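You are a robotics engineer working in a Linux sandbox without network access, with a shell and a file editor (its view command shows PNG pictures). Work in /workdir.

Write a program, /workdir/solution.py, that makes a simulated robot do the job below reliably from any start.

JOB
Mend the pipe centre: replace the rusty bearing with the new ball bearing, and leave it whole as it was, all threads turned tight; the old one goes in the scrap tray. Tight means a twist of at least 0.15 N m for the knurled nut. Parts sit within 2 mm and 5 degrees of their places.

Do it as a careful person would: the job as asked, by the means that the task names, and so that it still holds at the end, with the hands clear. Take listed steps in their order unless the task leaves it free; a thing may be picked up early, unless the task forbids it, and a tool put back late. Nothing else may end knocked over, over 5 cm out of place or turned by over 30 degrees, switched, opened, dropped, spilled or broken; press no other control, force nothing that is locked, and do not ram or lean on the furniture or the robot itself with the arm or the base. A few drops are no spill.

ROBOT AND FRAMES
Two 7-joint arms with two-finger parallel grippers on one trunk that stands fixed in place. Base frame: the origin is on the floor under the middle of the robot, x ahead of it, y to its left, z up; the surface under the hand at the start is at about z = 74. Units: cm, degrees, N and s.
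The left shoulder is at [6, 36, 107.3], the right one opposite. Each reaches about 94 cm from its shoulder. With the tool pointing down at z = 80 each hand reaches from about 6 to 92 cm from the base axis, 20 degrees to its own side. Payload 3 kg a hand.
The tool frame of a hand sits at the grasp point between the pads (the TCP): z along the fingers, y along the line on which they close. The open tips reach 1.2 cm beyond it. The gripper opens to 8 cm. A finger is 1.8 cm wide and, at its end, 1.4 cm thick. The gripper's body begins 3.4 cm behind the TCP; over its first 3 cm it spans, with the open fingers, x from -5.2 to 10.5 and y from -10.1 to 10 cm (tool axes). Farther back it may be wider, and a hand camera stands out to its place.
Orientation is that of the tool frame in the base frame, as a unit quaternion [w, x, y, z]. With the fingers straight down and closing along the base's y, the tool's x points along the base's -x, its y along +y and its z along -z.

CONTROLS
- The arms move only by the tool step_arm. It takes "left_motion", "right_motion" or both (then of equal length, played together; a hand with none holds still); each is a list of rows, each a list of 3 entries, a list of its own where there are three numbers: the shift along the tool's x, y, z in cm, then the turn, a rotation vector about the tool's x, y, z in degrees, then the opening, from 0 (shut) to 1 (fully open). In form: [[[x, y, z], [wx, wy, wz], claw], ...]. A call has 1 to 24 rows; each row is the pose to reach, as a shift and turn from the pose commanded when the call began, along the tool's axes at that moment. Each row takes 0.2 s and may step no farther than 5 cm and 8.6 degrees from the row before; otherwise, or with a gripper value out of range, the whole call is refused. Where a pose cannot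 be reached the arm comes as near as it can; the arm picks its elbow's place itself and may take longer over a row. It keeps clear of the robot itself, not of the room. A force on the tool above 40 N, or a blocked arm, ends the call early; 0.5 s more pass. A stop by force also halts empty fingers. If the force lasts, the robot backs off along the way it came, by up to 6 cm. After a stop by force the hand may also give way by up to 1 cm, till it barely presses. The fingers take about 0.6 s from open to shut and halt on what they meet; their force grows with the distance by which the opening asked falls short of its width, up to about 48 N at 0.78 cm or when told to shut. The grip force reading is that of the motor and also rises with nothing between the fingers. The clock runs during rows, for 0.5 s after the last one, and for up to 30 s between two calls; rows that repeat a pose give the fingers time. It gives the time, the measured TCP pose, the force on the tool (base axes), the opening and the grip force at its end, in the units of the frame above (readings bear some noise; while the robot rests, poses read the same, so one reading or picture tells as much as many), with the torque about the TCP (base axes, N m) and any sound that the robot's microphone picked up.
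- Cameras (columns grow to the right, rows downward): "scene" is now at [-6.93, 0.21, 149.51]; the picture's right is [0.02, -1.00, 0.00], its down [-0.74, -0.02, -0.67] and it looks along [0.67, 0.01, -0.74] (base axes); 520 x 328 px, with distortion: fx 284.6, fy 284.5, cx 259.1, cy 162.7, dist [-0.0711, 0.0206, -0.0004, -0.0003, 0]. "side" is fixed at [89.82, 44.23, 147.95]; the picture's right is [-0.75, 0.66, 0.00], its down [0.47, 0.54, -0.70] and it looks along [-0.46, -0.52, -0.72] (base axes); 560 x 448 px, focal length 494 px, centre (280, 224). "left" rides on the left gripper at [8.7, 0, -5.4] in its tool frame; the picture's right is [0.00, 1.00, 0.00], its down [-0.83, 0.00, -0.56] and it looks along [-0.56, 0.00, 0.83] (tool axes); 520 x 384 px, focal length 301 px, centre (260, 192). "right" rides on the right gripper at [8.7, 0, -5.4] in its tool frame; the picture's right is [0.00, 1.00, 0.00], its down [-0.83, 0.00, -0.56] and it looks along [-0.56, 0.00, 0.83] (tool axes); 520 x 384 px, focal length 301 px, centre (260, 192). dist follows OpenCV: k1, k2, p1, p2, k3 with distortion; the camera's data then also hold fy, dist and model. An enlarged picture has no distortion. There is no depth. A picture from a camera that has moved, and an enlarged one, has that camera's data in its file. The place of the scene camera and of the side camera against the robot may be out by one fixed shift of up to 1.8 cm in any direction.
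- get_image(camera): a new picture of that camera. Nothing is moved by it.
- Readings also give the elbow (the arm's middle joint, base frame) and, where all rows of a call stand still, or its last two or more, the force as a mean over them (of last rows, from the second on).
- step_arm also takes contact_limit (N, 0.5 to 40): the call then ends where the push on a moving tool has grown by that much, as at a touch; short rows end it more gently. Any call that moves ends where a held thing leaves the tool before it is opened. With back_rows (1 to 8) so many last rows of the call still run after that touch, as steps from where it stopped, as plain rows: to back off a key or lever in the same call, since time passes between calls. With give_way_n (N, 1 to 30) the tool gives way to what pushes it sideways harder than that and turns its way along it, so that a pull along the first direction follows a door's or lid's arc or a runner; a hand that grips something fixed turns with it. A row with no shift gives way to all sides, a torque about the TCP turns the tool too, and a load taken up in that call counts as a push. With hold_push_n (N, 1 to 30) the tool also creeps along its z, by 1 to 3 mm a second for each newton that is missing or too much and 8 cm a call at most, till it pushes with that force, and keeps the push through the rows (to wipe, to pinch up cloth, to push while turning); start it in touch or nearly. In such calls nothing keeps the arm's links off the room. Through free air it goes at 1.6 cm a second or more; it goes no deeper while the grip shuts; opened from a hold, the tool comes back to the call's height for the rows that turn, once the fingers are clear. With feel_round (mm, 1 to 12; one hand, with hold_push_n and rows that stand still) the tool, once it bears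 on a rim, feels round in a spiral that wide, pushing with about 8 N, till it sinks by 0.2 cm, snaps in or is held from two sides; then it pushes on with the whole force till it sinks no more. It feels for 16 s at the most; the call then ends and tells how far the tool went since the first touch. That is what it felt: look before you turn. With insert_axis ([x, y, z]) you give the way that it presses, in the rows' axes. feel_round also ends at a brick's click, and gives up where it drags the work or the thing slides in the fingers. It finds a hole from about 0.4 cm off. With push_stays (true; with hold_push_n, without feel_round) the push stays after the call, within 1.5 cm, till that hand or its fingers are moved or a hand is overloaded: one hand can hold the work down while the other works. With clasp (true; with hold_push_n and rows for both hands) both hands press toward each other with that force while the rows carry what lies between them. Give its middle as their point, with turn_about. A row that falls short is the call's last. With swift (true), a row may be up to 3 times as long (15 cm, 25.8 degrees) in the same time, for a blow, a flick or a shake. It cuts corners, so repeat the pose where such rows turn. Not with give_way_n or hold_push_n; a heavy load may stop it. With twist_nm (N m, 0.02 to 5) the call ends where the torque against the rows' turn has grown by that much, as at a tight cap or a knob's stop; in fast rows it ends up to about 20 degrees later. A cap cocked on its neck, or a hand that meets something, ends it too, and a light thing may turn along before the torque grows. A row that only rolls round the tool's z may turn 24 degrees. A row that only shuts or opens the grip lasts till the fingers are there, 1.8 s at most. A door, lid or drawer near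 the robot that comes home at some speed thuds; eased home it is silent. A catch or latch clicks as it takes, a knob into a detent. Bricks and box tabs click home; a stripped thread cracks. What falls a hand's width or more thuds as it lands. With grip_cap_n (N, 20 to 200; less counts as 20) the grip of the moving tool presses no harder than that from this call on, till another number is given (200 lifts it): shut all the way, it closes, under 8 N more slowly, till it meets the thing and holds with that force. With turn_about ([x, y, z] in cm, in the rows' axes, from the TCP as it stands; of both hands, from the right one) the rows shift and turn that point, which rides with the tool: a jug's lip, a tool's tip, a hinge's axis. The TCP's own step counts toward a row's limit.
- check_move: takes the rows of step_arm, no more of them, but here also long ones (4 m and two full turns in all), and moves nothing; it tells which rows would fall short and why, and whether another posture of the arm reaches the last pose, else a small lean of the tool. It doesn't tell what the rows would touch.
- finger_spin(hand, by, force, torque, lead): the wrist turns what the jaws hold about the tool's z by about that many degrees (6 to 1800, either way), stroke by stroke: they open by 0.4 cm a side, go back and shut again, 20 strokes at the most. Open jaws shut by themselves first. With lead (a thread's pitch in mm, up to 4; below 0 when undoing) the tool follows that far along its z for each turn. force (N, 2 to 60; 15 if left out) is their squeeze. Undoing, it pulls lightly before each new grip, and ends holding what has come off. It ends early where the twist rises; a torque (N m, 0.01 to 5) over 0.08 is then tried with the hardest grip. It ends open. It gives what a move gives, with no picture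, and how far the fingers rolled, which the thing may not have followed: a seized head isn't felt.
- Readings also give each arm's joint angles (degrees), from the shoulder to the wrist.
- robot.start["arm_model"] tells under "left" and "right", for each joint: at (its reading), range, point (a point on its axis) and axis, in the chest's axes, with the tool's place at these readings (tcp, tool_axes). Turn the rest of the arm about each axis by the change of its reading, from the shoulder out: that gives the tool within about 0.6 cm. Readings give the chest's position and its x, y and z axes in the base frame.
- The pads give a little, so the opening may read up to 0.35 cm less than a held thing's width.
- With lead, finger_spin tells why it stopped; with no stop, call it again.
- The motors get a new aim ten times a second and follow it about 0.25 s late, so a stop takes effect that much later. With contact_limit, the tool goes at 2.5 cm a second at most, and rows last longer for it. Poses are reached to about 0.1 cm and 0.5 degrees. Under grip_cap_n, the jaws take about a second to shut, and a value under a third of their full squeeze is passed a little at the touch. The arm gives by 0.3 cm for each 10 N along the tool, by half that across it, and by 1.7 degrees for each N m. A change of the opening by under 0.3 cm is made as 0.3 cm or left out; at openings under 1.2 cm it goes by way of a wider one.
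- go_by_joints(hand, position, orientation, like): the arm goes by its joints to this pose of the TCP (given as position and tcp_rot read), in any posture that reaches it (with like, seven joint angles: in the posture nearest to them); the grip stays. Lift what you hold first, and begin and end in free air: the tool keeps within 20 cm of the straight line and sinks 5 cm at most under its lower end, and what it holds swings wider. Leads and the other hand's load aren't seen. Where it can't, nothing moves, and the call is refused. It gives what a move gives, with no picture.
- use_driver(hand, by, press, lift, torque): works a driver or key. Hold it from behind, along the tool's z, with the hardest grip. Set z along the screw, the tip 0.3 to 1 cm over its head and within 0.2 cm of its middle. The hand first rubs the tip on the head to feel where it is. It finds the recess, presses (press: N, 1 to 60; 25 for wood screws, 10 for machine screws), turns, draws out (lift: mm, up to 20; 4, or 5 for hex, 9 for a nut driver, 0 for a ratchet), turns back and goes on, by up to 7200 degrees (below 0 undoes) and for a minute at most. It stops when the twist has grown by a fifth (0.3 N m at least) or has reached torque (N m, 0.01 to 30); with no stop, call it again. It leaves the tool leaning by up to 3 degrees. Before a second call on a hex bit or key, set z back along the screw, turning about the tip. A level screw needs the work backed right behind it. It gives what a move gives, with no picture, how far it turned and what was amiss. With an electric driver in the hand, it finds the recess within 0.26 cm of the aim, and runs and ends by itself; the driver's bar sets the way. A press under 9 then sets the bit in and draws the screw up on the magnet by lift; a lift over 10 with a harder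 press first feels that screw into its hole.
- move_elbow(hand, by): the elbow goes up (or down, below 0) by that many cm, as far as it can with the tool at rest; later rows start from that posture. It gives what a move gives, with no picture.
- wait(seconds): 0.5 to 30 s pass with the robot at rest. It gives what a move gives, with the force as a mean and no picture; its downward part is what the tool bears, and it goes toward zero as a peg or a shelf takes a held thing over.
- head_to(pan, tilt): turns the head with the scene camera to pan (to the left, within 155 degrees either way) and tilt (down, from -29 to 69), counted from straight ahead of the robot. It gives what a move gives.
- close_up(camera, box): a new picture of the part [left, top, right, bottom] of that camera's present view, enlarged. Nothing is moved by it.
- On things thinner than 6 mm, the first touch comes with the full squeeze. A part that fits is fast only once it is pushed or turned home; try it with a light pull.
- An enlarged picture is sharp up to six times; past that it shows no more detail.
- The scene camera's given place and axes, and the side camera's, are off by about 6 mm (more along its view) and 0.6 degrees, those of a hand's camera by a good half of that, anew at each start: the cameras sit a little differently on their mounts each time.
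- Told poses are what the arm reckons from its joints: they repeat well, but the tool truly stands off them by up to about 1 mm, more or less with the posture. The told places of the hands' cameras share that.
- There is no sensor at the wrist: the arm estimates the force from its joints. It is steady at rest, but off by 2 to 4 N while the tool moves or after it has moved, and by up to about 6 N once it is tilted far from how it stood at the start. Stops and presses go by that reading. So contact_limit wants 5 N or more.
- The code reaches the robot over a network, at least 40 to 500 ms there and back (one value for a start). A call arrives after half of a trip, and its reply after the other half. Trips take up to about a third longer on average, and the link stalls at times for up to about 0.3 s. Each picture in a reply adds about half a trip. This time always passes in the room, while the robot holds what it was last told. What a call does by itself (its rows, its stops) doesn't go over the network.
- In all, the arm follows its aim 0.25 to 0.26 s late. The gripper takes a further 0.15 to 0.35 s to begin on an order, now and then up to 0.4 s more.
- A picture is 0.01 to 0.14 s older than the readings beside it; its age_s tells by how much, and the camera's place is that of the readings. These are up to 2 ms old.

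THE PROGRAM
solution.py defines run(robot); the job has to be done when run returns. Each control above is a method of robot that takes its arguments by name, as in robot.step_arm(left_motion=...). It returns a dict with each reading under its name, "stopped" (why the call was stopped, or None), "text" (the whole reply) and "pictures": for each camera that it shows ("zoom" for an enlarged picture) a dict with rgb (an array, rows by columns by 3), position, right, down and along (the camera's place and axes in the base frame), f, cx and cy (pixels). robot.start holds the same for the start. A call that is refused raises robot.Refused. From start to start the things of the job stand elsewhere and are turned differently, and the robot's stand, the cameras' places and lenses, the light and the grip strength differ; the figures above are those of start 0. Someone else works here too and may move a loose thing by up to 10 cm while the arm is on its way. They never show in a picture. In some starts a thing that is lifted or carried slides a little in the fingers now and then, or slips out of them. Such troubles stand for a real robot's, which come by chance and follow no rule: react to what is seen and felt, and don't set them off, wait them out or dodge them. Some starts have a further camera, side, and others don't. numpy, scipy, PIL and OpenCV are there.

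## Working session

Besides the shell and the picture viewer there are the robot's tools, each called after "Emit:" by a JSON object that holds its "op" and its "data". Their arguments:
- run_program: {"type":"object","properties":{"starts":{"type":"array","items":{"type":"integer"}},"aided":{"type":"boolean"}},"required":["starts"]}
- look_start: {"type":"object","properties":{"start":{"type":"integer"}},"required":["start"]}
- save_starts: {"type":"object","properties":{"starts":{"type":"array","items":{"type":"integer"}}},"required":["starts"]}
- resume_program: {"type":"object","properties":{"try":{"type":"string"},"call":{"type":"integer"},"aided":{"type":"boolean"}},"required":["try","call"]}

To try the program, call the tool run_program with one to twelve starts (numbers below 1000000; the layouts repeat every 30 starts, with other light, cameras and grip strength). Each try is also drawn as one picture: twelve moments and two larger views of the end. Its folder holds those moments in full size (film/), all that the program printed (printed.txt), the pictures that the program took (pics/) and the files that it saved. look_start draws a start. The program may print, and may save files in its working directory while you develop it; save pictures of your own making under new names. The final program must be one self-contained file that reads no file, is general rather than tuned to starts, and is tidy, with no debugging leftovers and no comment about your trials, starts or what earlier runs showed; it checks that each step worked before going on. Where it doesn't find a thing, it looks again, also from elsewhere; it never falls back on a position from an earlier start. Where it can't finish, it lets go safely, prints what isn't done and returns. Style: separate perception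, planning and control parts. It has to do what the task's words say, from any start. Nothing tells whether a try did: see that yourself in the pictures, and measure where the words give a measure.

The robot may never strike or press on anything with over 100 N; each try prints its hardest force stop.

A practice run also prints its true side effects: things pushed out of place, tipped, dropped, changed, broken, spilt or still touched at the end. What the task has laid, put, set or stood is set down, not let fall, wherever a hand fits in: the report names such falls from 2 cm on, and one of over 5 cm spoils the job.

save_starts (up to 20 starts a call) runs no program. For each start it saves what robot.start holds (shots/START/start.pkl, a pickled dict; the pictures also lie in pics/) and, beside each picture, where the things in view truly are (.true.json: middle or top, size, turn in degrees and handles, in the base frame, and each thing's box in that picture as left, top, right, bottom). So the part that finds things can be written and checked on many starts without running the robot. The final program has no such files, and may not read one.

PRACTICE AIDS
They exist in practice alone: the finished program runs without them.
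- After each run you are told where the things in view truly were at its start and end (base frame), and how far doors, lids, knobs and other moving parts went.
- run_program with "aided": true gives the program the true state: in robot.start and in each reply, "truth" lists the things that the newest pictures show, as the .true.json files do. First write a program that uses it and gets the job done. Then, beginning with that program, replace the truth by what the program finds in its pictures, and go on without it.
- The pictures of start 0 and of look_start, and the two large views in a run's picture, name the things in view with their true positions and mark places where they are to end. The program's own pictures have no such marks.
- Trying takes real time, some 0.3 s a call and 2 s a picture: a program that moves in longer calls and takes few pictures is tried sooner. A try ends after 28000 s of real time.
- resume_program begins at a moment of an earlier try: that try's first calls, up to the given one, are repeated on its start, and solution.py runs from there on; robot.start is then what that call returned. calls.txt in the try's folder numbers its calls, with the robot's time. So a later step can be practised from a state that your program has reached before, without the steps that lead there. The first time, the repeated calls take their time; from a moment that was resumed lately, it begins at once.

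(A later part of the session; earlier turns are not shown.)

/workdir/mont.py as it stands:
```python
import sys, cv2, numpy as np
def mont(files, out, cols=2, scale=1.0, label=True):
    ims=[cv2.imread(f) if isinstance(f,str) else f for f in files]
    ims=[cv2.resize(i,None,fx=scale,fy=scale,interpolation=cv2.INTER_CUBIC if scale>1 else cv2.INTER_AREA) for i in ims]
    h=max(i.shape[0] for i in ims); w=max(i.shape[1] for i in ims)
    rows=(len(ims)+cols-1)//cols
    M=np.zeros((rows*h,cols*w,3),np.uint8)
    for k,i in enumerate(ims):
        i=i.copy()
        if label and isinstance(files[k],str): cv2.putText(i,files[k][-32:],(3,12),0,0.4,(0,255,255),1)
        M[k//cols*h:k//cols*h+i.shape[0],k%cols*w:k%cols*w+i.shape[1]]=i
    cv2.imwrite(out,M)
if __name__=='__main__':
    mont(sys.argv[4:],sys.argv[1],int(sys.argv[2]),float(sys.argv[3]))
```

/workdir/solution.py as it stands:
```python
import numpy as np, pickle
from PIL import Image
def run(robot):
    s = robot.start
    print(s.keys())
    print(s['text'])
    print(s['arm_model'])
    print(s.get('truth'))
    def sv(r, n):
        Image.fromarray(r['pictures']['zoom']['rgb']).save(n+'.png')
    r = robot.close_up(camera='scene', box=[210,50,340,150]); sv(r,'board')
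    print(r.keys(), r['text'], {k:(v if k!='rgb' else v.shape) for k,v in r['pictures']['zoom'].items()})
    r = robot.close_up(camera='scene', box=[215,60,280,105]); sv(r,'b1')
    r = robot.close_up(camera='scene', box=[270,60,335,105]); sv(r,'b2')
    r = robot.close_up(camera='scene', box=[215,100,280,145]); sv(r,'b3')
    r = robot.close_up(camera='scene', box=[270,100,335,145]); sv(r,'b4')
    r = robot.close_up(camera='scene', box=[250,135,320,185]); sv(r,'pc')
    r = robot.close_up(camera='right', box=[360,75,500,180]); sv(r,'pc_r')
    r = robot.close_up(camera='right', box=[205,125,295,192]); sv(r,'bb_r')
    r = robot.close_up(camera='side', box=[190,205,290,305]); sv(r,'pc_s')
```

View /tmp/m.png

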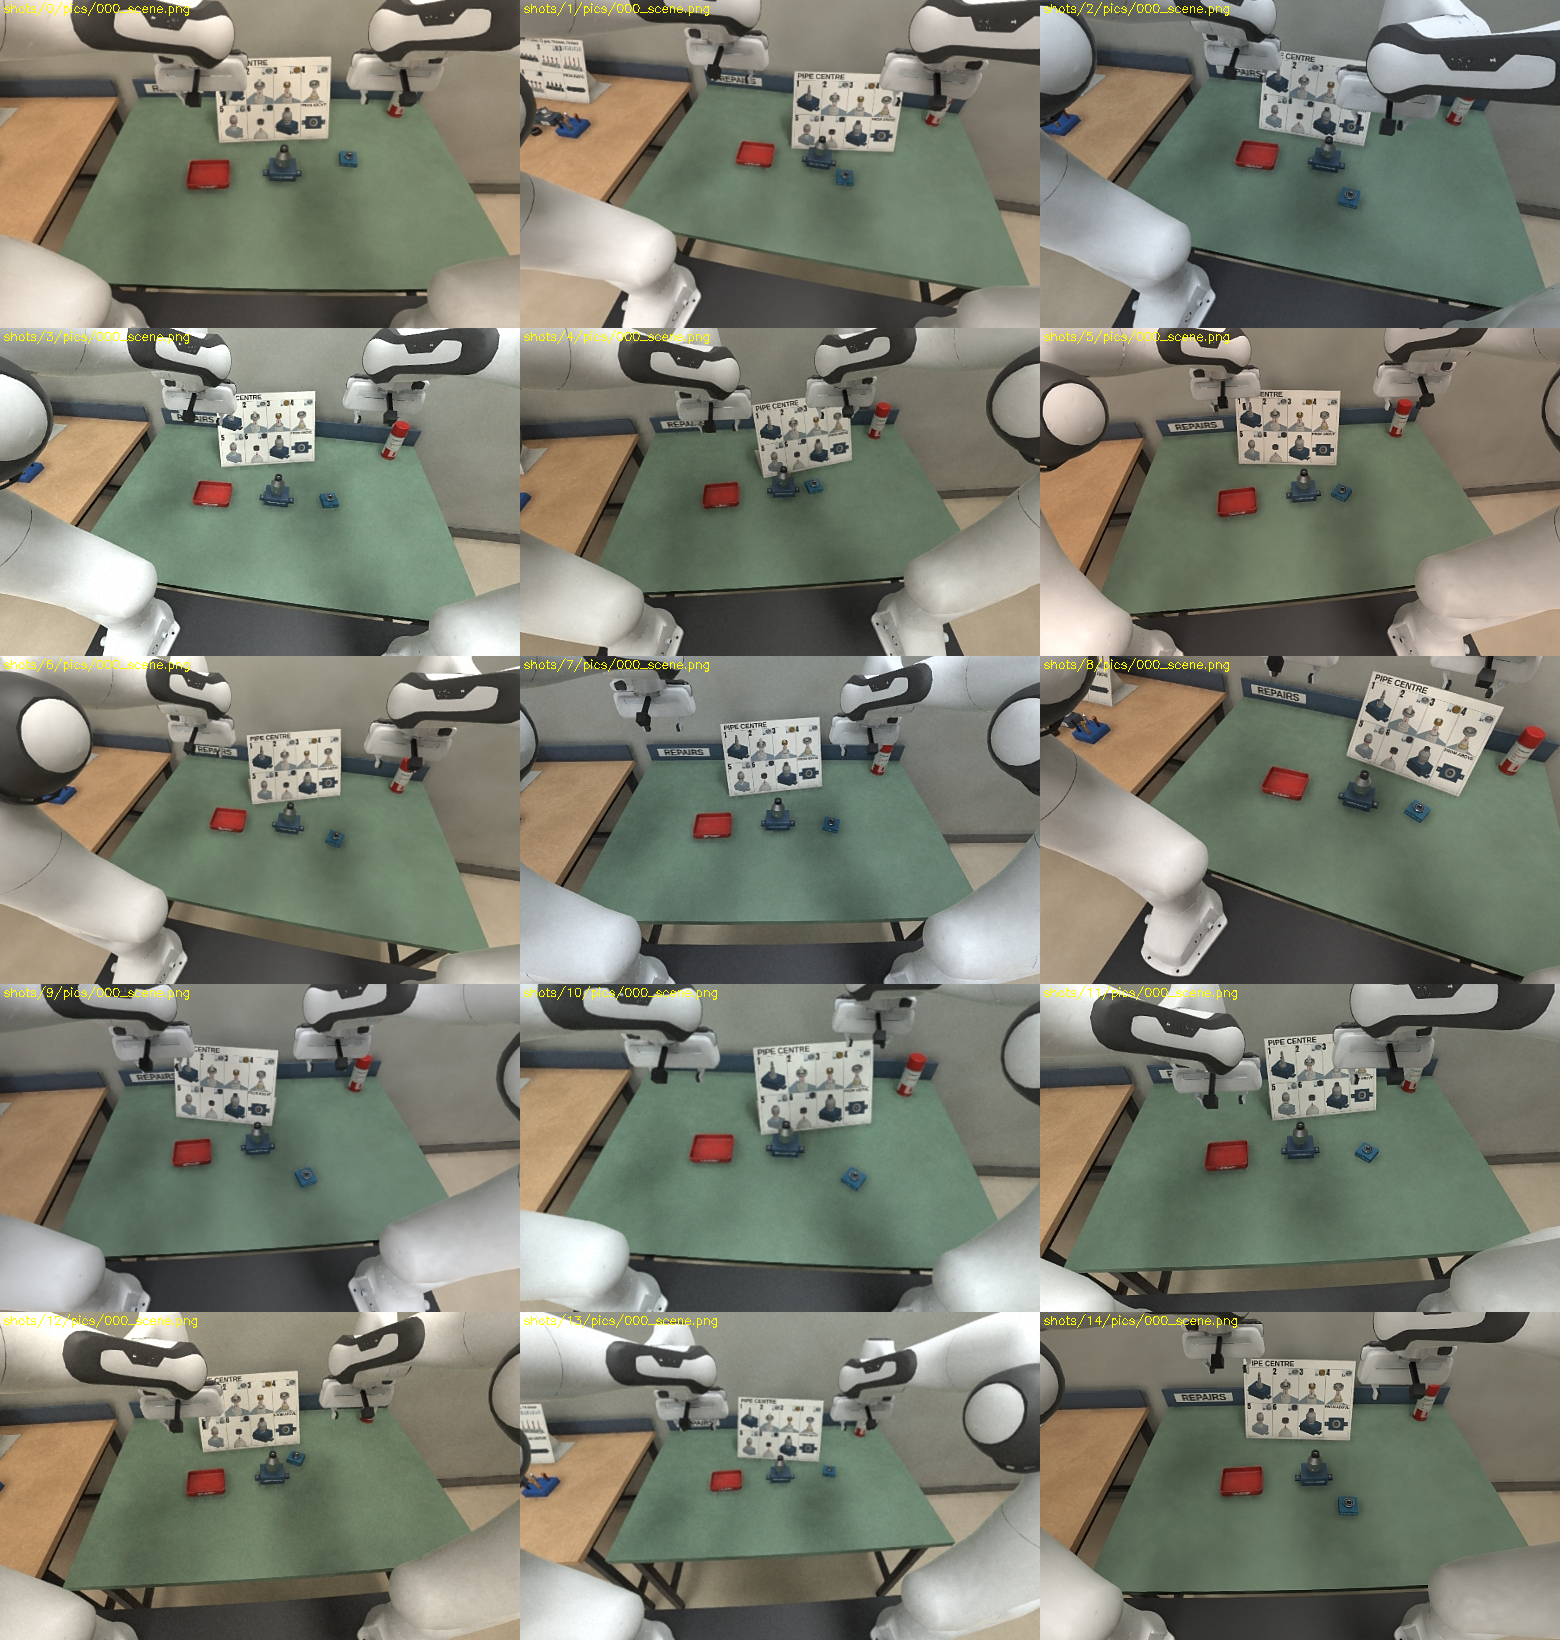

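```bash
cd /workdir; mkdir -p dev; cat > dev/lib.py <<'EOF'
import numpy as np, pickle, cv2
from scipy.spatial.transform import Rotation as Rot
np.set_printoptions(precision=2, suppress=True, linewidth=160)
def quat2R(q): return Rot.from_quat([q[1],q[2],q[3],q[0]]).as_matrix()
def down(yaw=0.0):
    return Rot.from_euler('z',yaw,degrees=True).as_matrix() @ np.diag([-1.,1,-1])
class Arm:
    def __init__(s, robot, side):
        s.r=robot; s.side=side; s.last=robot.start; s.claw=None
        s.take(robot.start); s.claw=min(1,s.w/8) if s.w>7.5 else 0.0
    def take(s, rep, tag=None):
        k=s.side
        if k+'_position' in rep:
            s.p=np.array(rep[k+'_position'],float); s.R=quat2R(rep[k+'_tcp_rot']); s.w=rep[k+'_gripper_width']
            s.F=np.array(rep[k+'_wrist_force']); s.T=np.array(rep[k+'_wrist_torque']); s.g=rep[k+'_grasp_force']; s.j=rep[k+'_joint angles']
        s.last=rep
        if tag:
            rv=Rot.from_matrix(s.R@down().T).as_rotvec(degrees=True)
            print(f"[{tag}] t={rep.get('clock')} p={s.p} rv={rv} w={s.w} g={s.g} F={s.F} T={s.T} stop={rep.get('stopped')} pics={list(rep.get('pictures',{}))}")
            extra=[l for l in rep['text'].split('\n') if not l.startswith(('left_','right_','clock','chest','head pan'))]
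            if extra: print('     ',extra)
        return rep
    def rows(s, rows, tag=None, **kw):
        s.claw=rows[-1][2]
        return s.take(s.r.step_arm(**{s.side+'_motion':rows}, **kw), tag)
    def go(s, p, R=None, claw=None, step=3.0, astep=8.0, hold=0, tag=None, **kw):
        R=s.R if R is None else R
        claw=s.claw if claw is None else claw
        while True:
            d=s.R.T@(np.asarray(p,float)-s.p); rv=Rot.from_matrix(s.R.T@R).as_rotvec(degrees=True)
            n=max(1,int(np.ceil(np.linalg.norm(d)/step)),int(np.ceil(np.linalg.norm(rv)/astep)))
            m=min(n,24-hold)
            rows=[[(d*(i+1)/n).tolist(),(rv*(i+1)/n).tolist(),float(claw)] for i in range(m)]
            rep=s.rows(rows+[rows[-1]]*hold,tag,**kw)
            if m==n or rep['stopped']: return rep
    def grip(s, claw, n=1, tag=None, **kw):
        return s.rows([[[0,0,0],[0,0,0],float(claw)]]*n,tag,**kw)
def project(pic, P):
    d=np.asarray(P,float)-pic['position']
    z=d@pic['along']; x=(d@pic['right'])/z; y=(d@pic['down'])/z
    if 'dist' in pic:
        k1,k2,p1,p2,k3=pic['dist']; r2=x*x+y*y; g=1+k1*r2+k2*r2*r2+k3*r2**3
        x,y=x*g+2*p1*x*y+p2*(r2+2*x*x), y*g+p1*(r2+2*y*y)+2*p2*x*y
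    return np.stack([pic['cx']+pic['f']*x, pic['cy']+pic.get('fy',pic['f'])*y],-1)
def save(pic,name):
    cv2.imwrite(name+'.png',pic['rgb'][...,::-1]); pickle.dump(pic,open(name+'.pkl','wb'))
def zoom(robot, cam, pic, P, half, name):
    u=project(pic,P); z=(np.asarray(P)-pic['position'])@pic['along']; h=half*pic['f']/z
    H,W=pic['rgb'].shape[:2]
    box=[max(0,u[0]-h*W/H),max(0,u[1]-h),min(W,u[0]+h*W/H),min(H,u[1]+h)]
    r=robot.close_up(camera=cam,box=[int(round(b)) for b in box]); save(r['pictures']['zoom'],name); return r
def truth(rep):
    return {t['name']:t for t in rep.get('truth',[])}
def ptruth(rep):
    for t in rep.get('truth',[]): print('   T',t['name'],t.get('centre',t.get('top')),t['size'],t.get('yaw'),t.get('tilt'),t.get('foot_top_z'))
EOF
cat > dev/e1.py <<'EOF'
def run(robot):
    T=truth(robot.start); c=np.array(T['knurled nut']['centre'])
    a=Arm(robot,'right'); l=Arm(robot,'left')
    l.go([45,35,110],down(),tag='left away')
    a.go([c[0],c[1],96],down(),tag='above')
    a.go([c[0],c[1],90],down(),claw=0.6,tag='near')
    pic=robot.get_image(camera='right')['pictures']['right']; save(pic,'near')
    zoom(robot,'right',pic,c,3,'near_z')
    a.go([c[0],c[1],86.9],down(),step=1,tag='at')
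    zoom(robot,'side',robot.start['pictures']['side'],c,5,'side0')
    for k in range(4):
        r=a.take(robot.finger_spin(hand='right',by=-720,force=20,lead=-1.25),'spin')
        print(r.keys())
        r=zoom(robot,'side',robot.start['pictures']['side'],c,5,f'side{k+1}'); ptruth(r)
        if a.w<2.7: break
EOF
cat dev/lib.py dev/e1.py > solution.py
```

```text
(no output)
```

Emit:
{"op": "run_program", "data": {"starts": [0], "aided": true}}

```text
start 0: the program ran to its end; ended at 220 s after 15 calls; force stops 0; side effects: pc nut is still touched; picture: runs/003_start0/film.png
truly, at the start (base frame, cm): ball bearing middle [63.5, -29.0, 76.5], turned -91.0 degrees; cone head middle [57.0, -5.0, 82.8], turned -90.0 degrees; knurled nut middle [57.0, -5.0, 86.3], turned -90.0 degrees; scrap top [55.0, 20.0, 74.4], turned -87.0 degrees; scrap tray middle [55.0, 20.0, 75.4], turned -87.0 degrees; bearing carton middle [63.5, -29.0, 75.0], turned -97.0 degrees
truly, at the end (base frame, cm): ball bearing middle [63.5, -29.0, 76.5], turned -91.0 degrees; cone head middle [57.0, -5.0, 82.8], turned -90.0 degrees; knurled nut middle [57.0, -5.0, 87.7], turned 154.0 degrees; scrap top [55.0, 20.0, 74.4], turned -87.0 degrees; leaflet middle [82.9, -1.8, 87.3], turned -86.0 degrees; bearing carton middle [63.5, -29.0, 75.0], turned -97.0 degrees; scrap tray middle [55.0, 20.0, 75.4], turned -87.0 degrees
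0 0 [74.0, 76.0]
   T scrap tray [55.0, 20.0, 75.4] [14.0, 11.0, 2.8] -87.0 0 [74.0, 76.8]
[spin] t=198.2 p=[57.01 -5.02 87.93] rv=[ -0.9    1.07 179.08] w=3.89 g=0.1 F=[ 0.1 -0.5 -0.2] T=[ 0.1  -0.04  0.06] stop=None pics=[]
      ['fingers rolled: -720.0', 'strokes: 5']
dict_keys(['stopped', 'text', 'clock', 'left_position', 'left_tcp_rot', 'left_wrist_force', 'left_mean force', 'left_wrist_torque', 'left_gripper_width', 'left_grasp_force', 'left_joint angles', 'left_elbow', 'right_position', 'right_tcp_rot', 'right_wrist_force', 'right_mean force', 'right_wrist_torque', 'right_gripper_width', 'right_grasp_force', 'right_joint angles', 'right_elbow', 'chest position', 'chest axes', 'head pan, tilt', 'fingers rolled', 'strokes', 'truth', 'pictures'])
   T ball bearing [63.5, -29.0, 76.5] [3.5, 3.5, 1.0] -91.0 0 [76.0, 77.0]
   T cone head [57.0, -5.0, 82.8] [5.0, 5.0, 5.3] -90.0 0 [80.2, 85.5]
   T knurled nut [57.0, -5.0, 87.2] [2.6, 2.6, 1.4] -106.0 0 [86.5, 87.9]
   T scrap [55.0, 20.0, 74.4] [13.4, 10.4] -87.0 None None
   T leaflet [82.9, -1.8, 87.3] [42.0, 19.3, 26.5] -86.0 0 [74.0, 100.5]
   T bearing carton [63.5, -29.0, 75.0] [6.0, 6.0, 2.0] -97.0 0 [74.0, 76.0]
   T scrap tray [55.0, 20.0, 75.4] [14.0, 11.0, 2.8] -87.0 0 [74.0, 76.8]
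[spin] t=218.8 p=[56.94 -4.94 88.42] rv=[   0.39   -1.18 -101.12] w=2.48 g=19.2 F=[ 0.7  1.5 -0.9] T=[-0.14  0.12  0.04] stop=it has come off its thread and is still held pics=[]
      ['fingers rolled: -260.0', 'strokes: 2', 'stopped: it has come off its thread and is still held']
dict_keys(['stopped', 'text', 'clock', 'left_position', 'left_tcp_rot', 'left_wrist_force', 'left_wrist_torque', 'left_gripper_width', 'left_grasp_force', 'left_joint angles', 'left_elbow', 'right_position', 'right_tcp_rot', 'right_wrist_force', 'right_wrist_torque', 'right_gripper_width', 'right_grasp_force', 'right_joint angles', 'right_elbow', 'chest position', 'chest axes', 'head pan, tilt', 'fingers rolled', 'strokes', 'truth', 'pictures'])
   T ball bearing [63.5, -29.0, 76.5] [3.5, 3.5, 1.0] -91.0 0 [76.0, 77.0]
   T cone head [57.0, -5.0, 82.8] [5.0, 5.0, 5.3] -90.0 0 [80.2, 85.5]
   T knurled nut [57.0, -5.0, 87.7] [2.6, 2.6, 1.4] 154.0 2 [86.9, 88.4]
   T scrap [55.0, 20.0, 74.4] [13.4, 10.4] -87.0 None None
   T leaflet [82.9, -1.8, 87.3] [42.0, 19.3, 26.5] -86.0 0 [74.0, 100.5]
   T bearing carton [63.5, -29.0, 75.0] [6.0, 6.0, 2.0] -97.0 0 [74.0, 76.0]
   T scrap tray [55.0, 20.0, 75.4] [14.0, 11.0, 2.8] -87.0 0 [74.0, 76.8]
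```

```bash
cd /workdir/runs/003_start0; grep -v dict_keys printed.txt | cut -c1-260; cat calls.txt; python3 ../../mont.py /tmp/m.png 3 0.9 near.png near_z.png side0.png side1.png side3.png side4.png
```

```text
[left away] t=2.2 p=[ 44.96  35.02 110.  ] rv=[-0.11  0.   -0.11] w=7.99 g=0.0 F=[ 1.2 -0.1  0.6] T=[ 0.05 -0.05  0.05] stop=None pics=[]
      ["left joints allow a turn about the tool's z of: [270.0, -170.0]"]
[above] t=5.2 p=[56.96 -4.88 95.94] rv=[-0.11  0.11  0.  ] w=7.99 g=0.0 F=[ 1.7  0.5 -0.9] T=[-0.16  0.05  0.12] stop=None pics=[]
      ["right joints allow a turn about the tool's z of: [90.0, -270.0]"]
[near] t=7.1 p=[57.11 -5.11 90.07] rv=[0. 0. 0.] w=4.81 g=0.0 F=[ 0.4  0.7 -0.2] T=[-0.04 -0.1   0.07] stop=None pics=[]
      ["right joints allow a turn about the tool's z of: [90.0, -270.0]"]
[at] t=10.3 p=[56.93 -4.98 86.86] rv=[0. 0. 0.] w=4.81 g=0.1 F=[0.2 1.2 0.3] T=[-0.19  0.03  0.11] stop=None pics=[]
      ["right joints allow a turn about the tool's z of: [120.0, -280.0]"]
[spin] t=72.8 p=[57.01 -5.   87.29] rv=[  0.53   0.   178.28] w=3.98 g=0.0 F=[-0.2  0.8 -0.5] T=[-0.14  0.02 -0.2 ] stop=None pics=[]
      ['fingers rolled: -720.0', 'strokes: 6']
   T ball bearing [63.5, -29.0, 76.5] [3.5, 3.5, 1.0] -91.0 0 [76.0, 77.0]
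   T cone head [57.0, -5.0, 82.8] [5.0, 5.0, 5.3] -90.0 0 [80.2, 85.5]
   T knurled nut [57.0, -5.0, 86.6] [2.6, 2.6, 1.4] -108.0 0 [85.9, 87.3]
   T scrap [55.0, 20.0, 74.4] [13.4, 10.4] -87.0 None None
   T leaflet [82.9, -1.8, 87.3] [42.0, 19.3, 26.5] -86.0 0 [74.0, 100.5]
   T bearing carton [63.5, -29.0, 75.0] [6.0, 6.0, 2.0] -97.0 0 [74.0, 76.0]
   T scrap tray [55.0, 20.0, 75.4] [14.0, 11.0, 2.8] -87.0 0 [74.0, 76.8]
[spin] t=135.5 p=[57.02 -5.01 87.61] rv=[  0.     0.72 178.85] w=3.89 g=0.1 F=[ 0.3  0.7 -1.1] T=[-0.08  0.04 -0.12] stop=None pics=[]
      ['fingers rolled: -720.0', 'strokes: 5']
   T ball bearing [63.5, -29.0, 76.5] [3.5, 3.5, 1.0] -91.0 0 [76.0, 77.0]
   T cone head [57.0, -5.0, 82.8] [5.0, 5.0, 5.3] -90.0 0 [80.2, 85.5]
   T knurled nut [57.0, -5.0, 86.9] [2.6, 2.6, 1.4] -107.0 0 [86.2, 87.6]
   T scrap [55.0, 20.0, 74.4] [13.4, 10.4] -87.0 None None
   T leaflet [82.9, -1.8, 87.3] [42.0, 19.3, 26.5] -86.0 0 [74.0, 100.5]
   T bearing carton [63.5, -29.0, 75.0] [6.0, 6.0, 2.0] -97.0 0 [74.0, 76.0]
   T scrap tray [55.0, 20.0, 75.4] [14.0, 11.0, 2.8] -87.0 0 [74.0, 76.8]
[spin] t=198.2 p=[57.01 -5.02 87.93] rv=[ -0.9    1.07 179.08] w=3.89 g=0.1 F=[ 0.1 -0.5 -0.2] T=[ 0.1  -0.04  0.06] stop=None pics=[]
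      ['fingers rolled: -720.0', 'strokes: 5']
   T ball bearing [63.5, -29.0, 76.5] [3.5, 3.5, 1.0] -91.0 0 [76.0, 77.0]
   T cone head [57.0, -5.0, 82.8] [5.0, 5.0, 5.3] -90.0 0 [80.2, 85.5]
   T knurled nut [57.0, -5.0, 87.2] [2.6, 2.6, 1.4] -106.0 0 [86.5, 87.9]
   T scrap [55.0, 20.0, 74.4] [13.4, 10.4] -87.0 None None
   T leaflet [82.9, -1.8, 87.3] [42.0, 19.3, 26.5] -86.0 0 [74.0, 100.5]
   T bearing carton [63.5, -29.0, 75.0] [6.0, 6.0, 2.0] -97.0 0 [74.0, 76.0]
   T scrap tray [55.0, 20.0, 75.4] [14.0, 11.0, 2.8] -87.0 0 [74.0, 76.8]
[spin] t=218.8 p=[56.94 -4.94 88.42] rv=[   0.39   -1.18 -101.12] w=2.48 g=19.2 F=[ 0.7  1.5 -0.9] T=[-0.14  0.12  0.04] stop=it has come off its thread and is still held pics=[]
      ['fingers rolled: -260.0', 'strokes: 2', 'stopped: it has come off its thread and is still held']
   T ball bearing [63.5, -29.0, 76.5] [3.5, 3.5, 1.0] -91.0 0 [76.0, 77.0]
   T cone head [57.0, -5.0, 82.8] [5.0, 5.0, 5.3] -90.0 0 [80.2, 85.5]
   T knurled nut [57.0, -5.0, 87.7] [2.6, 2.6, 1.4] 154.0 2 [86.9, 88.4]
   T scrap [55.0, 20.0, 74.4] [13.4, 10.4] -87.0 None None
   T leaflet [82.9, -1.8, 87.3] [42.0, 19.3, 26.5] -86.0 0 [74.0, 100.5]
   T bearing carton [63.5, -29.0, 75.0] [6.0, 6.0, 2.0] -97.0 0 [74.0, 76.0]
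   T scrap tray [55.0, 20.0, 75.4] [14.0, 11.0, 2.8] -87.0 0 [74.0, 76.8]
1 2.2 s step_arm
2 5.2 s step_arm
3 7.1 s step_arm
4 7.5 s get_image
5 8.3 s close_up
6 10.3 s step_arm
7 10.8 s close_up
8 72.8 s finger_spin
9 73.2 s close_up
10 135.5 s finger_spin
11 136.0 s close_up
12 198.2 s finger_spin
13 198.6 s close_up
14 218.8 s finger_spin
15 219.2 s close_up
```

View /tmp/m.png

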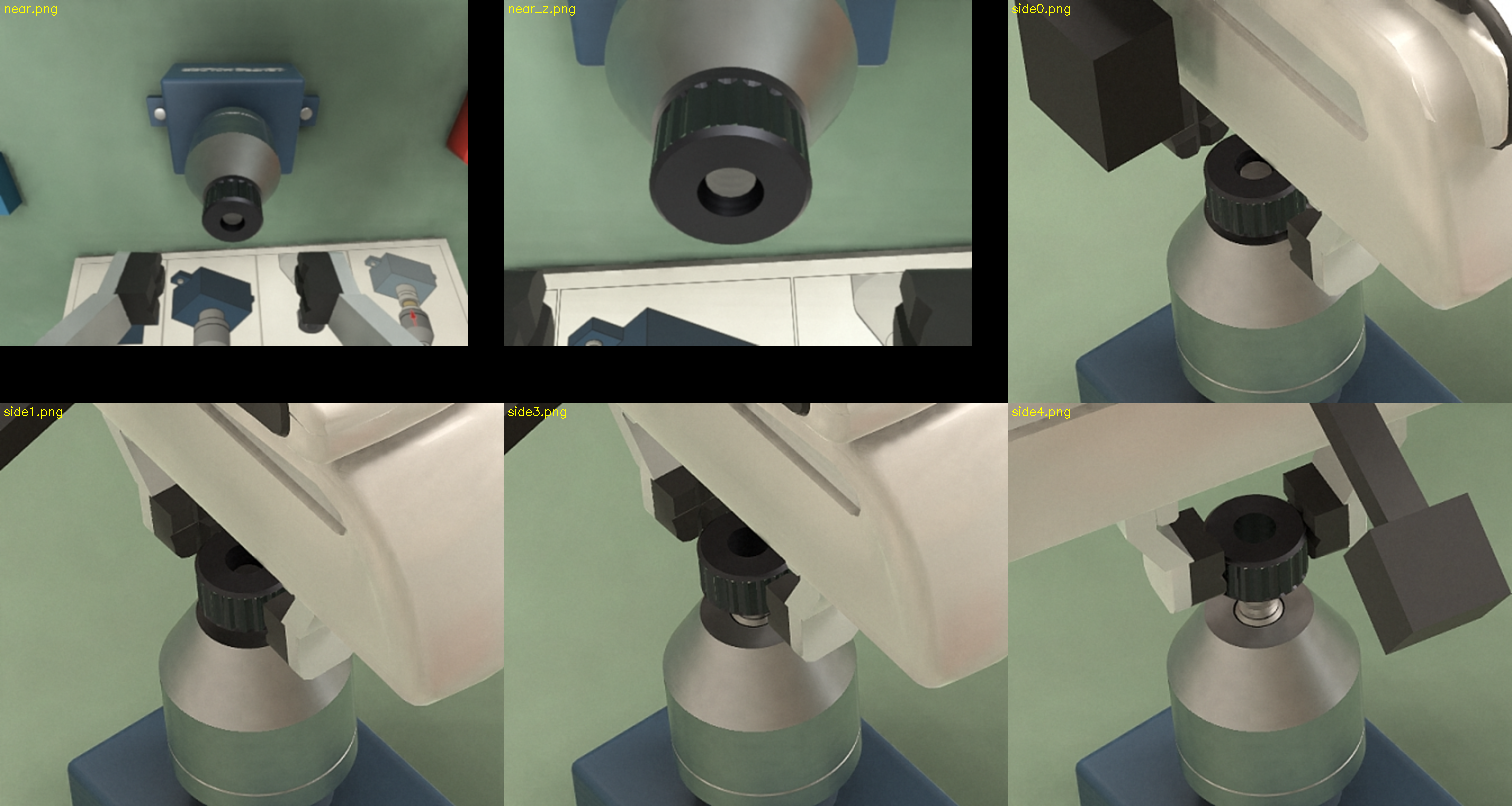

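```bash
cd /workdir; cat > dev/e2.py <<'EOF'
def look(robot,a,c,name,half=3):
    r=robot.get_image(camera=a.side); pic=r['pictures'][a.side]; save(pic,name); 
    r=zoom(robot,a.side,pic,c,half,name+'_z'); ptruth(r)
def run(robot):
    c=np.array([57,-5,86.3])
    a=Arm(robot,'right'); l=Arm(robot,'left'); a.claw=2.2/8
    side=robot.get_image(camera='side')['pictures']['side']
    a.go(a.p+[0,0,5],step=1,tag='lift')
    a.go([45,-5,85],down(),tag='over')
    look(robot,a,a.p,'heldnut')
    a.go([45,-5,76.5],down(),tag='low')
    a.go([45,-5,74.5],down(),step=0.3,contact_limit=6,tag='touch')
    a.grip(0.6,tag='open')
    a.go([45,-5,92],down(),claw=1,tag='up')
    a.go([57,-5,90],down(),tag='over cone')
    look(robot,a,[57,-5,85.5],'cone')
    a.go([57,-5,82.5],down(),step=1,tag='at cone')
    a.go([57,-5,82.5],down(),step=1,tag='at cone')
    a.grip(0,tag='shut',grip_cap_n=30)
    zoom(robot,'side',side,[57,-5,83],5,'s_cone')
    a.go(a.p+[0,0,2],step=0.4,tag='lift')
    a.go(a.p+[0,0,7],step=1,tag='lift')
    ptruth(zoom(robot,'side',side,[57,-5,83],5,'s_stack'))
    look(robot,a,a.p,'heldcone',4)
    a.go([45,-15,92],down(),tag='over')
    a.go([45,-15,78],down(),tag='low')
    a.go([45,-15,75],down(),step=0.3,contact_limit=6,tag='touch')
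    a.grip(1,tag='open')
    a.go([45,-15,92],down(),claw=1,tag='up')
    a.go([57,-5,90],down(),tag='over stack')
    look(robot,a,[57,-5,83],'stack',4)
EOF
cat dev/lib.py dev/e2.py > solution.py
```

```text
(no output)
```

Emit:
{"op": "resume_program", "data": {"try": "003_start0", "call": 14, "aided": true}}

```text
start 0: the program did not end by itself; ended at 61697 s after 44286 calls; force stops 0; side effects: pc nut is still touched; picture: runs/004_start0/film.png
truly, at the start (base frame, cm): ball bearing middle [63.5, -29.0, 76.5], turned -91.0 degrees; cone head middle [57.0, -5.0, 82.8], turned -90.0 degrees; knurled nut middle [57.0, -5.0, 86.3], turned -90.0 degrees; scrap top [55.0, 20.0, 74.4], turned -87.0 degrees; scrap tray middle [55.0, 20.0, 75.4], turned -87.0 degrees; bearing carton middle [63.5, -29.0, 75.0], turned -97.0 degrees
truly, at the end (base frame, cm): ball bearing middle [63.5, -29.0, 76.5], turned -91.0 degrees; cone head middle [57.0, -5.0, 82.8], turned -90.0 degrees; knurled nut middle [47.2, -4.6, 82.2], turned -161.0 degrees; scrap top [55.0, 20.0, 74.4], turned -87.0 degrees; scrap tray middle [55.0, 20.0, 75.4], turned -87.0 degrees; bearing carton middle [63.5, -29.0, 75.0], turned -97.0 degrees; leaflet middle [82.9, -1.8, 87.3], turned -86.0 degrees
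v=[  6.22 -11.83 -56.19] w=2.47 g=20.1 F=[-8.3 -2.9  0.1] T=[ 0.08 -0.65 -0.01] stop=None pics=[]
      ['right hand out of reach, approached as far as the arm can: row 2 (row 2: joint 7 at its end (1 is at the shoulder); short by 0.6 cm and 4.0 degrees)', "right joints allow a turn about the tool's z of: [320.0, 0.0]"]
[touch] t=61688.8 p=[46.97 -4.56 83.12] rv=[  6.22 -11.83 -56.19] w=2.47 g=20.7 F=[-8.3 -2.9  0.2] T=[ 0.08 -0.64  0.  ] stop=None pics=[]
      ['right hand out of reach, approached as far as the arm can: row 2 (row 2: joint 7 at its end (1 is at the shoulder); short by 0.6 cm and 4.0 degrees)', "right joints allow a turn about the tool's z of: [320.0, 0.0]"]
[touch] t=61690.2 p=[46.97 -4.56 83.12] rv=[  6.22 -11.83 -56.19] w=2.47 g=20.5 F=[-8.3 -3.   0.2] T=[ 0.1  -0.64 -0.01] stop=None pics=[]
      ['right hand out of reach, approached as far as the arm can: row 2 (row 2: joint 7 at its end (1 is at the shoulder); short by 0.6 cm and 4.0 degrees)', "right joints allow a turn about the tool's z of: [320.0, 0.0]"]
[touch] t=61691.6 p=[46.97 -4.56 83.12] rv=[  6.22 -11.83 -56.19] w=2.47 g=20.5 F=[-8.1 -2.9 -0.1] T=[ 0.09 -0.62 -0.01] stop=None pics=[]
      ['right hand out of reach, approached as far as the arm can: row 2 (row 2: joint 7 at its end (1 is at the shoulder); short by 0.6 cm and 4.0 degrees)', "right joints allow a turn about the tool's z of: [320.0, 0.0]"]
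[touch] t=61693.0 p=[46.97 -4.56 83.12] rv=[  6.22 -11.83 -56.19] w=2.47 g=20.2 F=[-8.3 -2.7  0.1] T=[ 0.07 -0.64 -0.02] stop=None pics=[]
      ['right hand out of reach, approached as far as the arm can: row 2 (row 2: joint 7 at its end (1 is at the shoulder); short by 0.6 cm and 4.0 degrees)', "right joints allow a turn about the tool's z of: [320.0, 0.0]"]
[touch] t=61694.3 p=[46.97 -4.56 83.12] rv=[  6.22 -11.83 -56.19] w=2.47 g=20.8 F=[-8.3 -2.8 -0.1] T=[ 0.07 -0.64 -0.01] stop=None pics=[]
      ['right hand out of reach, approached as far as the arm can: row 2 (row 2: joint 7 at its end (1 is at the shoulder); short by 0.6 cm and 4.0 degrees)', "right joints allow a turn about the tool's z of: [320.0, 0.0]"]
[touch] t=61695.7 p=[46.97 -4.56 83.12] rv=[  6.22 -11.83 -56.19] w=2.47 g=20.0 F=[-8.3 -2.9 -0.1] T=[ 0.09 -0.65 -0.01] stop=None pics=[]
      ['right hand out of reach, approached as far as the arm can: row 2 (row 2: joint 7 at its end (1 is at the shoulder); short by 0.6 cm and 4.0 degrees)', "right joints allow a turn about the tool's z of: [320.0, 0.0]"]
```

```bash
cd /workdir/runs/004_start0; ls | head; head -20 printed.txt | cut -c1-400; du -sh .
```

```text
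calls.txt
film
film.png
heldnut.pkl
heldnut.png
heldnut_z.pkl
heldnut_z.png
pics
printed.txt
solution.py
[lift] t=221.4 p=[56.92 -4.98 93.51] rv=[   0.39   -1.18 -101.12] w=2.48 g=20.9 F=[ 0.1  0.  -0.6] T=[ 0.13 -0.15 -0.05] stop=None pics=[]
      ["right joints allow a turn about the tool's z of: [350.0, -20.0]"]
[over] t=224.1 p=[53.66 -5.09 91.04] rv=[  0.25  -0.74 -73.01] w=2.48 g=20.8 F=[-0.6  0.4 -1.1] T=[ 0.09 -0.26  0.  ] stop=None pics=[]
      ['right hand out of reach, approached as far as the arm can: row 4 (row 4: joint 7 at its end (1 is at the shoulder); short by 0.5 cm and 3.0 degrees)', "right joints allow a turn about the tool's z of: [320.0, 0.0]"]
   T ball bearing [63.5, -29.0, 76.5] [3.5, 3.5, 1.0] -91.0 0 [76.0, 77.0]
   T cone head [57.0, -5.0, 82.8] [5.0, 5.0, 5.3] -90.0 0 [80.2, 85.5]
   T knurled nut [53.7, -5.1, 90.3] [2.6, 2.6, 1.4] -178.0 1 [89.5, 91.0]
   T scrap [55.0, 20.0, 74.4] [13.4, 10.4] -87.0 None None
   T leaflet [82.9, -1.8, 87.3] [42.0, 19.3, 26.5] -86.0 0 [74.0, 100.5]
   T scrap tray [55.0, 20.0, 75.4] [14.0, 11.0, 2.8] -87.0 0 [74.0, 76.8]
   T bearing carton [63.5, -29.0, 75.0] [6.0, 6.0, 2.0] -97.0 0 [74.0, 76.0]
[low] t=227.5 p=[53.66 -5.09 91.04] rv=[  0.25  -0.74 -73.01] w=2.48 g=20.6 F=[-0.4  0.3 -1.2] T=[ 0.1  -0.23  0.01] stop=None pics=[]
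      ['right hand out of reach, approached as far as the arm can: row 1 (row 1: joint 7 at its end (1 is at the shoulder); short by 1.7 cm and 7.0 degrees)', "right joints allow a turn about the tool's z of: [320.0, 0.0]"]
[touch] t=228.9 p=[53.39 -5.   90.87] rv=[  0.25  -0.74 -73.01] w=2.48 g=20.6 F=[ 1.2 -0.5  0.3] T=[-0.07 -0.02 -0.11] stop=None pics=[]
      ['right hand out of reach, approached as far as the arm can: row 2 (row 2: joint 2, 7 at its end (1 is at the shoulder); short by 0.3 cm and 2.0 degrees)', "right joints allow a turn about the tool's z of: [320.0, 0.0]"]
[touch] t=230.2 p=[53.02 -4.91 90.6 ] rv=[  0.61  -1.1  -72.5 ] w=2.48 g=20.2 F=[ 0.3  0.9 -1.9] T=[0.02 0.17 0.1 ] stop=None pics=[]
      ['right hand out of reach, approached as far as the arm can: row 2 (row 2: joint 2, 7 at its end (1 is at the shoulder); short by 0.3 cm and 2.0 degrees)', "right joints allow a turn about the tool's z of: [320.0, 0.0]"]
[touch] t=231.7 p=[52.67 -4.8  90.3 ] rv=[  0.12  -1.47 -72.02] w=2.48 g=20.9 F=[ 1.   0.3 -0.9] T=[-0.02  0.02 -0.04] stop=None pics=[]
      ['right hand out of reach, approached as far as the arm can: row 2 (row 2: joint 2, 7 at its end (1 is at the shoulder); short by 0.3 cm and 2.0 degrees)', "right joints allow a turn about the tool's z of: [320.0, 0.0]"]
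[touch] t=233.1 p=[52.29 -4.71 90.08] rv=[  0.12  -1.47 -71.51] w=2.48 g=20.8 F=[ 2.2 -0.6 -1.2] T=[0.11 0.15 0.01] stop=None pics=[]
23M	.
```

```bash
cd /workdir; rm -rf runs/004_start0/pics; python3 - <<'EOF'
s=open('dev/lib.py').read()
s=s.replace("import numpy as np, pickle, cv2","import numpy as np, pickle, cv2, time\nT0=time.time(); CALLS=[0]\ndef guard():\n    CALLS[0]+=1\n    if CALLS[0]>400 or time.time()-T0>1500: raise RuntimeError('budget')")
s=s.replace("        k=s.side\n","        k=s.side; guard()\n")
old=s[s.index("    def go("):s.index("    def grip(")]
new='''    def turn_to(s, R):
        rel=s.R.T@R
        roll=np.degrees(np.arctan2(rel[1,0]-rel[0,1],rel[0,0]+rel[1,1]))
        sign=1 if s.side=='right' else -1
        return min((roll-360,roll,roll+360),key=lambda t:abs(s.j[6]+sign*t+45))
    def go(s, p, R=None, claw=None, step=3.0, astep=8.0, hold=0, tag=None, **kw):
        claw=s.claw if claw is None else claw
        if R is None: R=s.R
        else:
            for _ in range(3):
                t=s.turn_to(R)
                if abs(t)<45: break
                t=np.clip(t,-170,170); n=int(np.ceil(abs(t)/20))
                s.rows([[[0,0,0],[0,0,float(t*(i+1)/n)],float(s.claw)] for i in range(n)],tag)
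        for _ in range(3):
            d=s.R.T@(np.asarray(p,float)-s.p); rv=Rot.from_matrix(s.R.T@R).as_rotvec(degrees=True)
            n=max(1,int(np.ceil(np.linalg.norm(d)/step)),int(np.ceil(np.linalg.norm(rv)/astep)))
            m=min(n,24-hold)
            rows=[[(d*(i+1)/n).tolist(),(rv*(i+1)/n).tolist(),float(claw)] for i in range(m)]
            rep=s.rows(rows+[rows[-1]]*hold,tag,**kw)
            if 'out of reach' in rep['text']: raise RuntimeError('reach')
            if m==n or rep['stopped']: return rep
'''
s=s.replace(old,new)
s=s.replace("if not l.startswith(('left_','right_','clock','chest','head pan'))","if not l.startswith(('left_','right_','clock','chest','head pan','left joints','right joints'))")
open('dev/lib.py','w').write(s)
EOF
cat dev/lib.py dev/e2.py > solution.py; python3 -m py_compile solution.py
```

```text
(no output)
```

Emit:
{"op": "resume_program", "data": {"try": "003_start0", "call": 14, "aided": true}}

```text
start 0: the program ran to its end; ended at 270 s after 31 calls; force stops 0; side effects: none; picture: runs/005_start0/film.png
truly, at the start (base frame, cm): ball bearing middle [63.5, -29.0, 76.5], turned -91.0 degrees; cone head middle [57.0, -5.0, 82.8], turned -90.0 degrees; knurled nut middle [57.0, -5.0, 86.3], turned -90.0 degrees; scrap top [55.0, 20.0, 74.4], turned -87.0 degrees; scrap tray middle [55.0, 20.0, 75.4], turned -87.0 degrees; bearing carton middle [63.5, -29.0, 75.0], turned -97.0 degrees
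truly, at the end (base frame, cm): ball bearing middle [63.5, -29.0, 76.5], turned -91.0 degrees; cone head middle [57.0, -5.0, 82.8], turned -90.0 degrees; knurled nut middle [45.0, -5.0, 74.7], turned -105.0 degrees; scrap top [55.0, 20.0, 74.4], turned -87.0 degrees; leaflet middle [82.9, -1.8, 87.3], turned -86.0 degrees; bearing carton middle [63.5, -29.0, 75.0], turned -97.0 degrees; scrap tray middle [55.0, 20.0, 75.4], turned -87.0 degrees

   T knurled nut [45.0, -5.0, 74.7] [2.6, 2.6, 1.4] -105.0 0 [74.0, 75.4]
   T scrap [55.0, 20.0, 74.4] [13.4, 10.4] -87.0 None None
   T leaflet [82.9, -1.8, 87.3] [42.0, 19.3, 26.5] -86.0 0 [74.0, 100.5]
   T bearing carton [63.5, -29.0, 75.0] [6.0, 6.0, 2.0] -97.0 0 [74.0, 76.0]
   T scrap tray [55.0, 20.0, 75.4] [14.0, 11.0, 2.8] -87.0 0 [74.0, 76.8]
   T ball bearing [63.5, -29.0, 76.5] [3.5, 3.5, 1.0] -91.0 0 [76.0, 77.0]
   T cone head [57.0, -5.0, 82.8] [5.0, 5.0, 5.3] -90.0 0 [80.2, 85.5]
   T knurled nut [45.0, -5.0, 74.7] [2.6, 2.6, 1.4] -105.0 0 [74.0, 75.4]
   T scrap [55.0, 20.0, 74.4] [13.4, 10.4] -87.0 None None
   T leaflet [82.9, -1.8, 87.3] [42.0, 19.3, 26.5] -86.0 0 [74.0, 100.5]
   T bearing carton [63.5, -29.0, 75.0] [6.0, 6.0, 2.0] -97.0 0 [74.0, 76.0]
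   T scrap tray [55.0, 20.0, 75.4] [14.0, 11.0, 2.8] -87.0 0 [74.0, 76.8]
[over] t=256.4 p=[ 44.99 -15.    91.92] rv=[ 0.11  0.   -0.11] w=0.05 g=0.2 F=[ 1.2 -0.1 -1.3] T=[0.09 0.02 0.05] stop=None pics=[]
[low] t=258.4 p=[ 45.04 -15.01  78.1 ] rv=[ 0.    0.11 -0.11] w=0.05 g=0.1 F=[ 0.8 -0.8  0.7] T=[ 0.07 -0.04  0.02] stop=None pics=[]
[touch] t=261.9 p=[ 45.04 -15.06  75.23] rv=[ 0.    0.   -0.11] w=0.05 g=0.1 F=[ 1.5  1.1 -1. ] T=[-0.15 -0.19 -0.13] stop=stopped in row 11 (right hand): the force on the tool changed by as much as was asked; the commanded pose now lies on the row's line, as far along as the tool got pics=[]
      ["stopped in row 11 (right hand): the force on the tool changed by as much as was asked; the commanded pose now lies on the row's line, as far along as the tool got"]
[open] t=264.1 p=[ 45.05 -15.06  75.23] rv=[0.   0.   0.34] w=7.96 g=0.2 F=[ 1.5  0.7 -1.1] T=[-0.1  -0.05  0.05] stop=None pics=[]
[up] t=266.3 p=[ 44.81 -14.91  91.98] rv=[ 0.11 -0.23 -0.11] w=7.96 g=0.1 F=[ 0.4  0.4 -1.5] T=[-0.1  -0.17 -0.06] stop=None pics=[]
[over stack] t=268.4 p=[57.06 -5.04 90.01] rv=[-0.23  0.11 -0.23] w=7.96 g=0.1 F=[-1.3  2.2 -1.8] T=[-0.29 -0.3  -0.01] stop=None pics=[]
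   T ball bearing [63.5, -29.0, 76.5] [3.5, 3.5, 1.0] -91.0 0 [76.0, 77.0]
   T cone head [57.0, -5.0, 82.8] [5.0, 5.0, 5.3] -90.0 0 [80.2, 85.5]
   T knurled nut [45.0, -5.0, 74.7] [2.6, 2.6, 1.4] -105.0 0 [74.0, 75.4]
   T scrap [55.0, 20.0, 74.4] [13.4, 10.4] -87.0 None None
   T leaflet [82.9, -1.8, 87.3] [42.0, 19.3, 26.5] -86.0 0 [74.0, 100.5]
   T bearing carton [63.5, -29.0, 75.0] [6.0, 6.0, 2.0] -97.0 0 [74.0, 76.0]
   T scrap tray [55.0, 20.0, 75.4] [14.0, 11.0, 2.8] -87.0 0 [74.0, 76.8]
```

```bash
cd /workdir/runs/005_start0; grep -v '^   T' printed.txt | cut -c1-300; cat calls.txt | tail -32; python3 ../../mont.py /tmp/m.png 3 0.9 heldnut.png heldnut_z.png cone_z.png s_cone.png s_stack.png heldcone.png
```

```text
[lift] t=221.5 p=[56.9  -4.96 93.45] rv=[   0.39   -1.18 -101.12] w=2.48 g=20.9 F=[ 0.2 -0.6 -0.3] T=[ 0.15 -0.06  0.01] stop=None pics=[]
[over] t=224.3 p=[56.94 -4.95 93.49] rv=[-1.4  -0.13 89.67] w=2.48 g=20.5 F=[-0.2  0.1 -2.3] T=[-0.01 -0.12 -0.07] stop=None pics=[]
[over] t=226.3 p=[56.96 -4.96 93.43] rv=[-0.57 -0.69  0.  ] w=2.48 g=20.6 F=[1.2 1.5 0.3] T=[-0.13  0.09  0.13] stop=None pics=[]
[over] t=228.2 p=[44.99 -4.86 85.02] rv=[-0.11 -0.34 -0.46] w=2.48 g=20.6 F=[ 0.4  1.7 -1.9] T=[-0.38 -0.06 -0.18] stop=None pics=[]
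[low] t=231.3 p=[45.04 -4.98 76.47] rv=[0.34 0.   0.  ] w=2.48 g=21.0 F=[ 1.3  0.2 -0.6] T=[-0.04  0.06 -0.03] stop=None pics=[]
[touch] t=233.4 p=[45.02 -5.03 75.45] rv=[-0.34  0.11  0.  ] w=2.48 g=20.5 F=[ 0.9  0.  -1.1] T=[ 0.09  0.1  -0.02] stop=stopped in row 6 (right hand): the force on the tool changed by as much as was asked; the commanded pose now lies on the row's line, as far along as the tool got pics=[]
      ["stopped in row 6 (right hand): the force on the tool changed by as much as was asked; the commanded pose now lies on the row's line, as far along as the tool got"]
[open] t=235.0 p=[45.01 -5.03 75.45] rv=[-0.34  0.    0.  ] w=4.79 g=0.1 F=[ 1.   0.1 -0.8] T=[ 0.07  0.11 -0.03] stop=None pics=[]
[up] t=237.3 p=[44.98 -5.06 92.  ] rv=[ 0.34  0.23 -0.11] w=7.97 g=0.0 F=[ 0.   1.2 -1.7] T=[-0.22 -0.14  0.09] stop=None pics=[]
[over cone] t=239.3 p=[57.   -4.99 90.07] rv=[0.11 0.11 0.  ] w=7.97 g=0.0 F=[0.5 0.4 0.5] T=[ 0.04 -0.09 -0.22] stop=None pics=[]
[at cone] t=243.3 p=[57.12 -5.   83.23] rv=[ 0.   -0.57  0.  ] w=7.97 g=0.0 F=[-3.7 -2.2 13.7] T=[-0.04  0.    0.01] stop=None pics=[]
[at cone] t=244.6 p=[57.12 -5.   83.23] rv=[ 0.11 -0.57  0.  ] w=7.97 g=0.1 F=[-6.9 -4.9 29.9] T=[ 0.1  -0.09  0.01] stop=None pics=[]
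[shut] t=247.0 p=[57.11 -5.   83.23] rv=[ 0.   -0.46  0.  ] w=4.99 g=27.4 F=[-6.3 -4.5 29.3] T=[ 0.09 -0.11  0.04] stop=None pics=[]
[lift] t=249.7 p=[57.02 -5.06 83.47] rv=[-0.23  0.34 -0.11] w=4.99 g=26.8 F=[ 6.   1.8 -7.1] T=[-0.13  0.02 -0.15] stop=None pics=[]
[lift] t=252.1 p=[57.   -5.06 90.76] rv=[-0.11  0.23 -0.11] w=4.43 g=0.0 F=[ 0.6  0.6 -1.4] T=[-0.18 -0.09  0.01] stop=stopped in row 8 (right hand): the held thing left the tool; the commanded pose is now the measured one pics=[]
      ['stopped in row 8 (right hand): the held thing left the tool; the commanded pose is now the measured one']
[over] t=256.4 p=[ 44.99 -15.    91.92] rv=[ 0.11  0.   -0.11] w=0.05 g=0.2 F=[ 1.2 -0.1 -1.3] T=[0.09 0.02 0.05] stop=None pics=[]
[low] t=258.4 p=[ 45.04 -15.01  78.1 ] rv=[ 0.    0.11 -0.11] w=0.05 g=0.1 F=[ 0.8 -0.8  0.7] T=[ 0.07 -0.04  0.02] stop=None pics=[]
[touch] t=261.9 p=[ 45.04 -15.06  75.23] rv=[ 0.    0.   -0.11] w=0.05 g=0.1 F=[ 1.5  1.1 -1. ] T=[-0.15 -0.19 -0.13] stop=stopped in row 11 (right hand): the force on the tool changed by as much as was asked; the commanded pose now lies on the row's line, as far along as the tool got pics=[]
      ["stopped in row 11 (right hand): the force on the tool changed by as much as was asked; the commanded pose now lies on the row's line, as far along as the tool got"]
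[open] t=264.1 p=[ 45.05 -15.06  75.23] rv=[0.   0.   0.34] w=7.96 g=0.2 F=[ 1.5  0.7 -1.1] T=[-0.1  -0.05  0.05] stop=None pics=[]
[up] t=266.3 p=[ 44.81 -14.91  91.98] rv=[ 0.11 -0.23 -0.11] w=7.96 g=0.1 F=[ 0.4  0.4 -1.5] T=[-0.1  -0.17 -0.06] stop=None pics=[]
[over stack] t=268.4 p=[57.06 -5.04 90.01] rv=[-0.23  0.11 -0.23] w=7.96 g=0.1 F=[-1.3  2.2 -1.8] T=[-0.29 -0.3  -0.01] stop=None pics=[]
14 218.8 s finger_spin
15 219.2 s get_image
16 221.5 s step_arm
17 224.3 s step_arm
18 226.3 s step_arm
19 228.2 s step_arm
20 228.8 s get_image
21 229.5 s close_up
22 231.3 s step_arm
23 233.4 s step_arm
24 235.0 s step_arm
25 237.3 s step_arm
26 239.3 s step_arm
27 239.8 s get_image
28 240.5 s close_up
29 243.3 s step_arm
30 244.6 s step_arm
31 247.0 s step_arm
32 247.4 s close_up
33 249.7 s step_arm
34 252.1 s step_arm
35 252.6 s close_up
36 253.2 s get_image
37 254.0 s close_up
38 256.4 s step_arm
39 258.4 s step_arm
40 261.9 s step_arm
41 264.1 s step_arm
42 266.3 s step_arm
43 268.4 s step_arm
44 268.9 s get_image
45 269.7 s close_up
```

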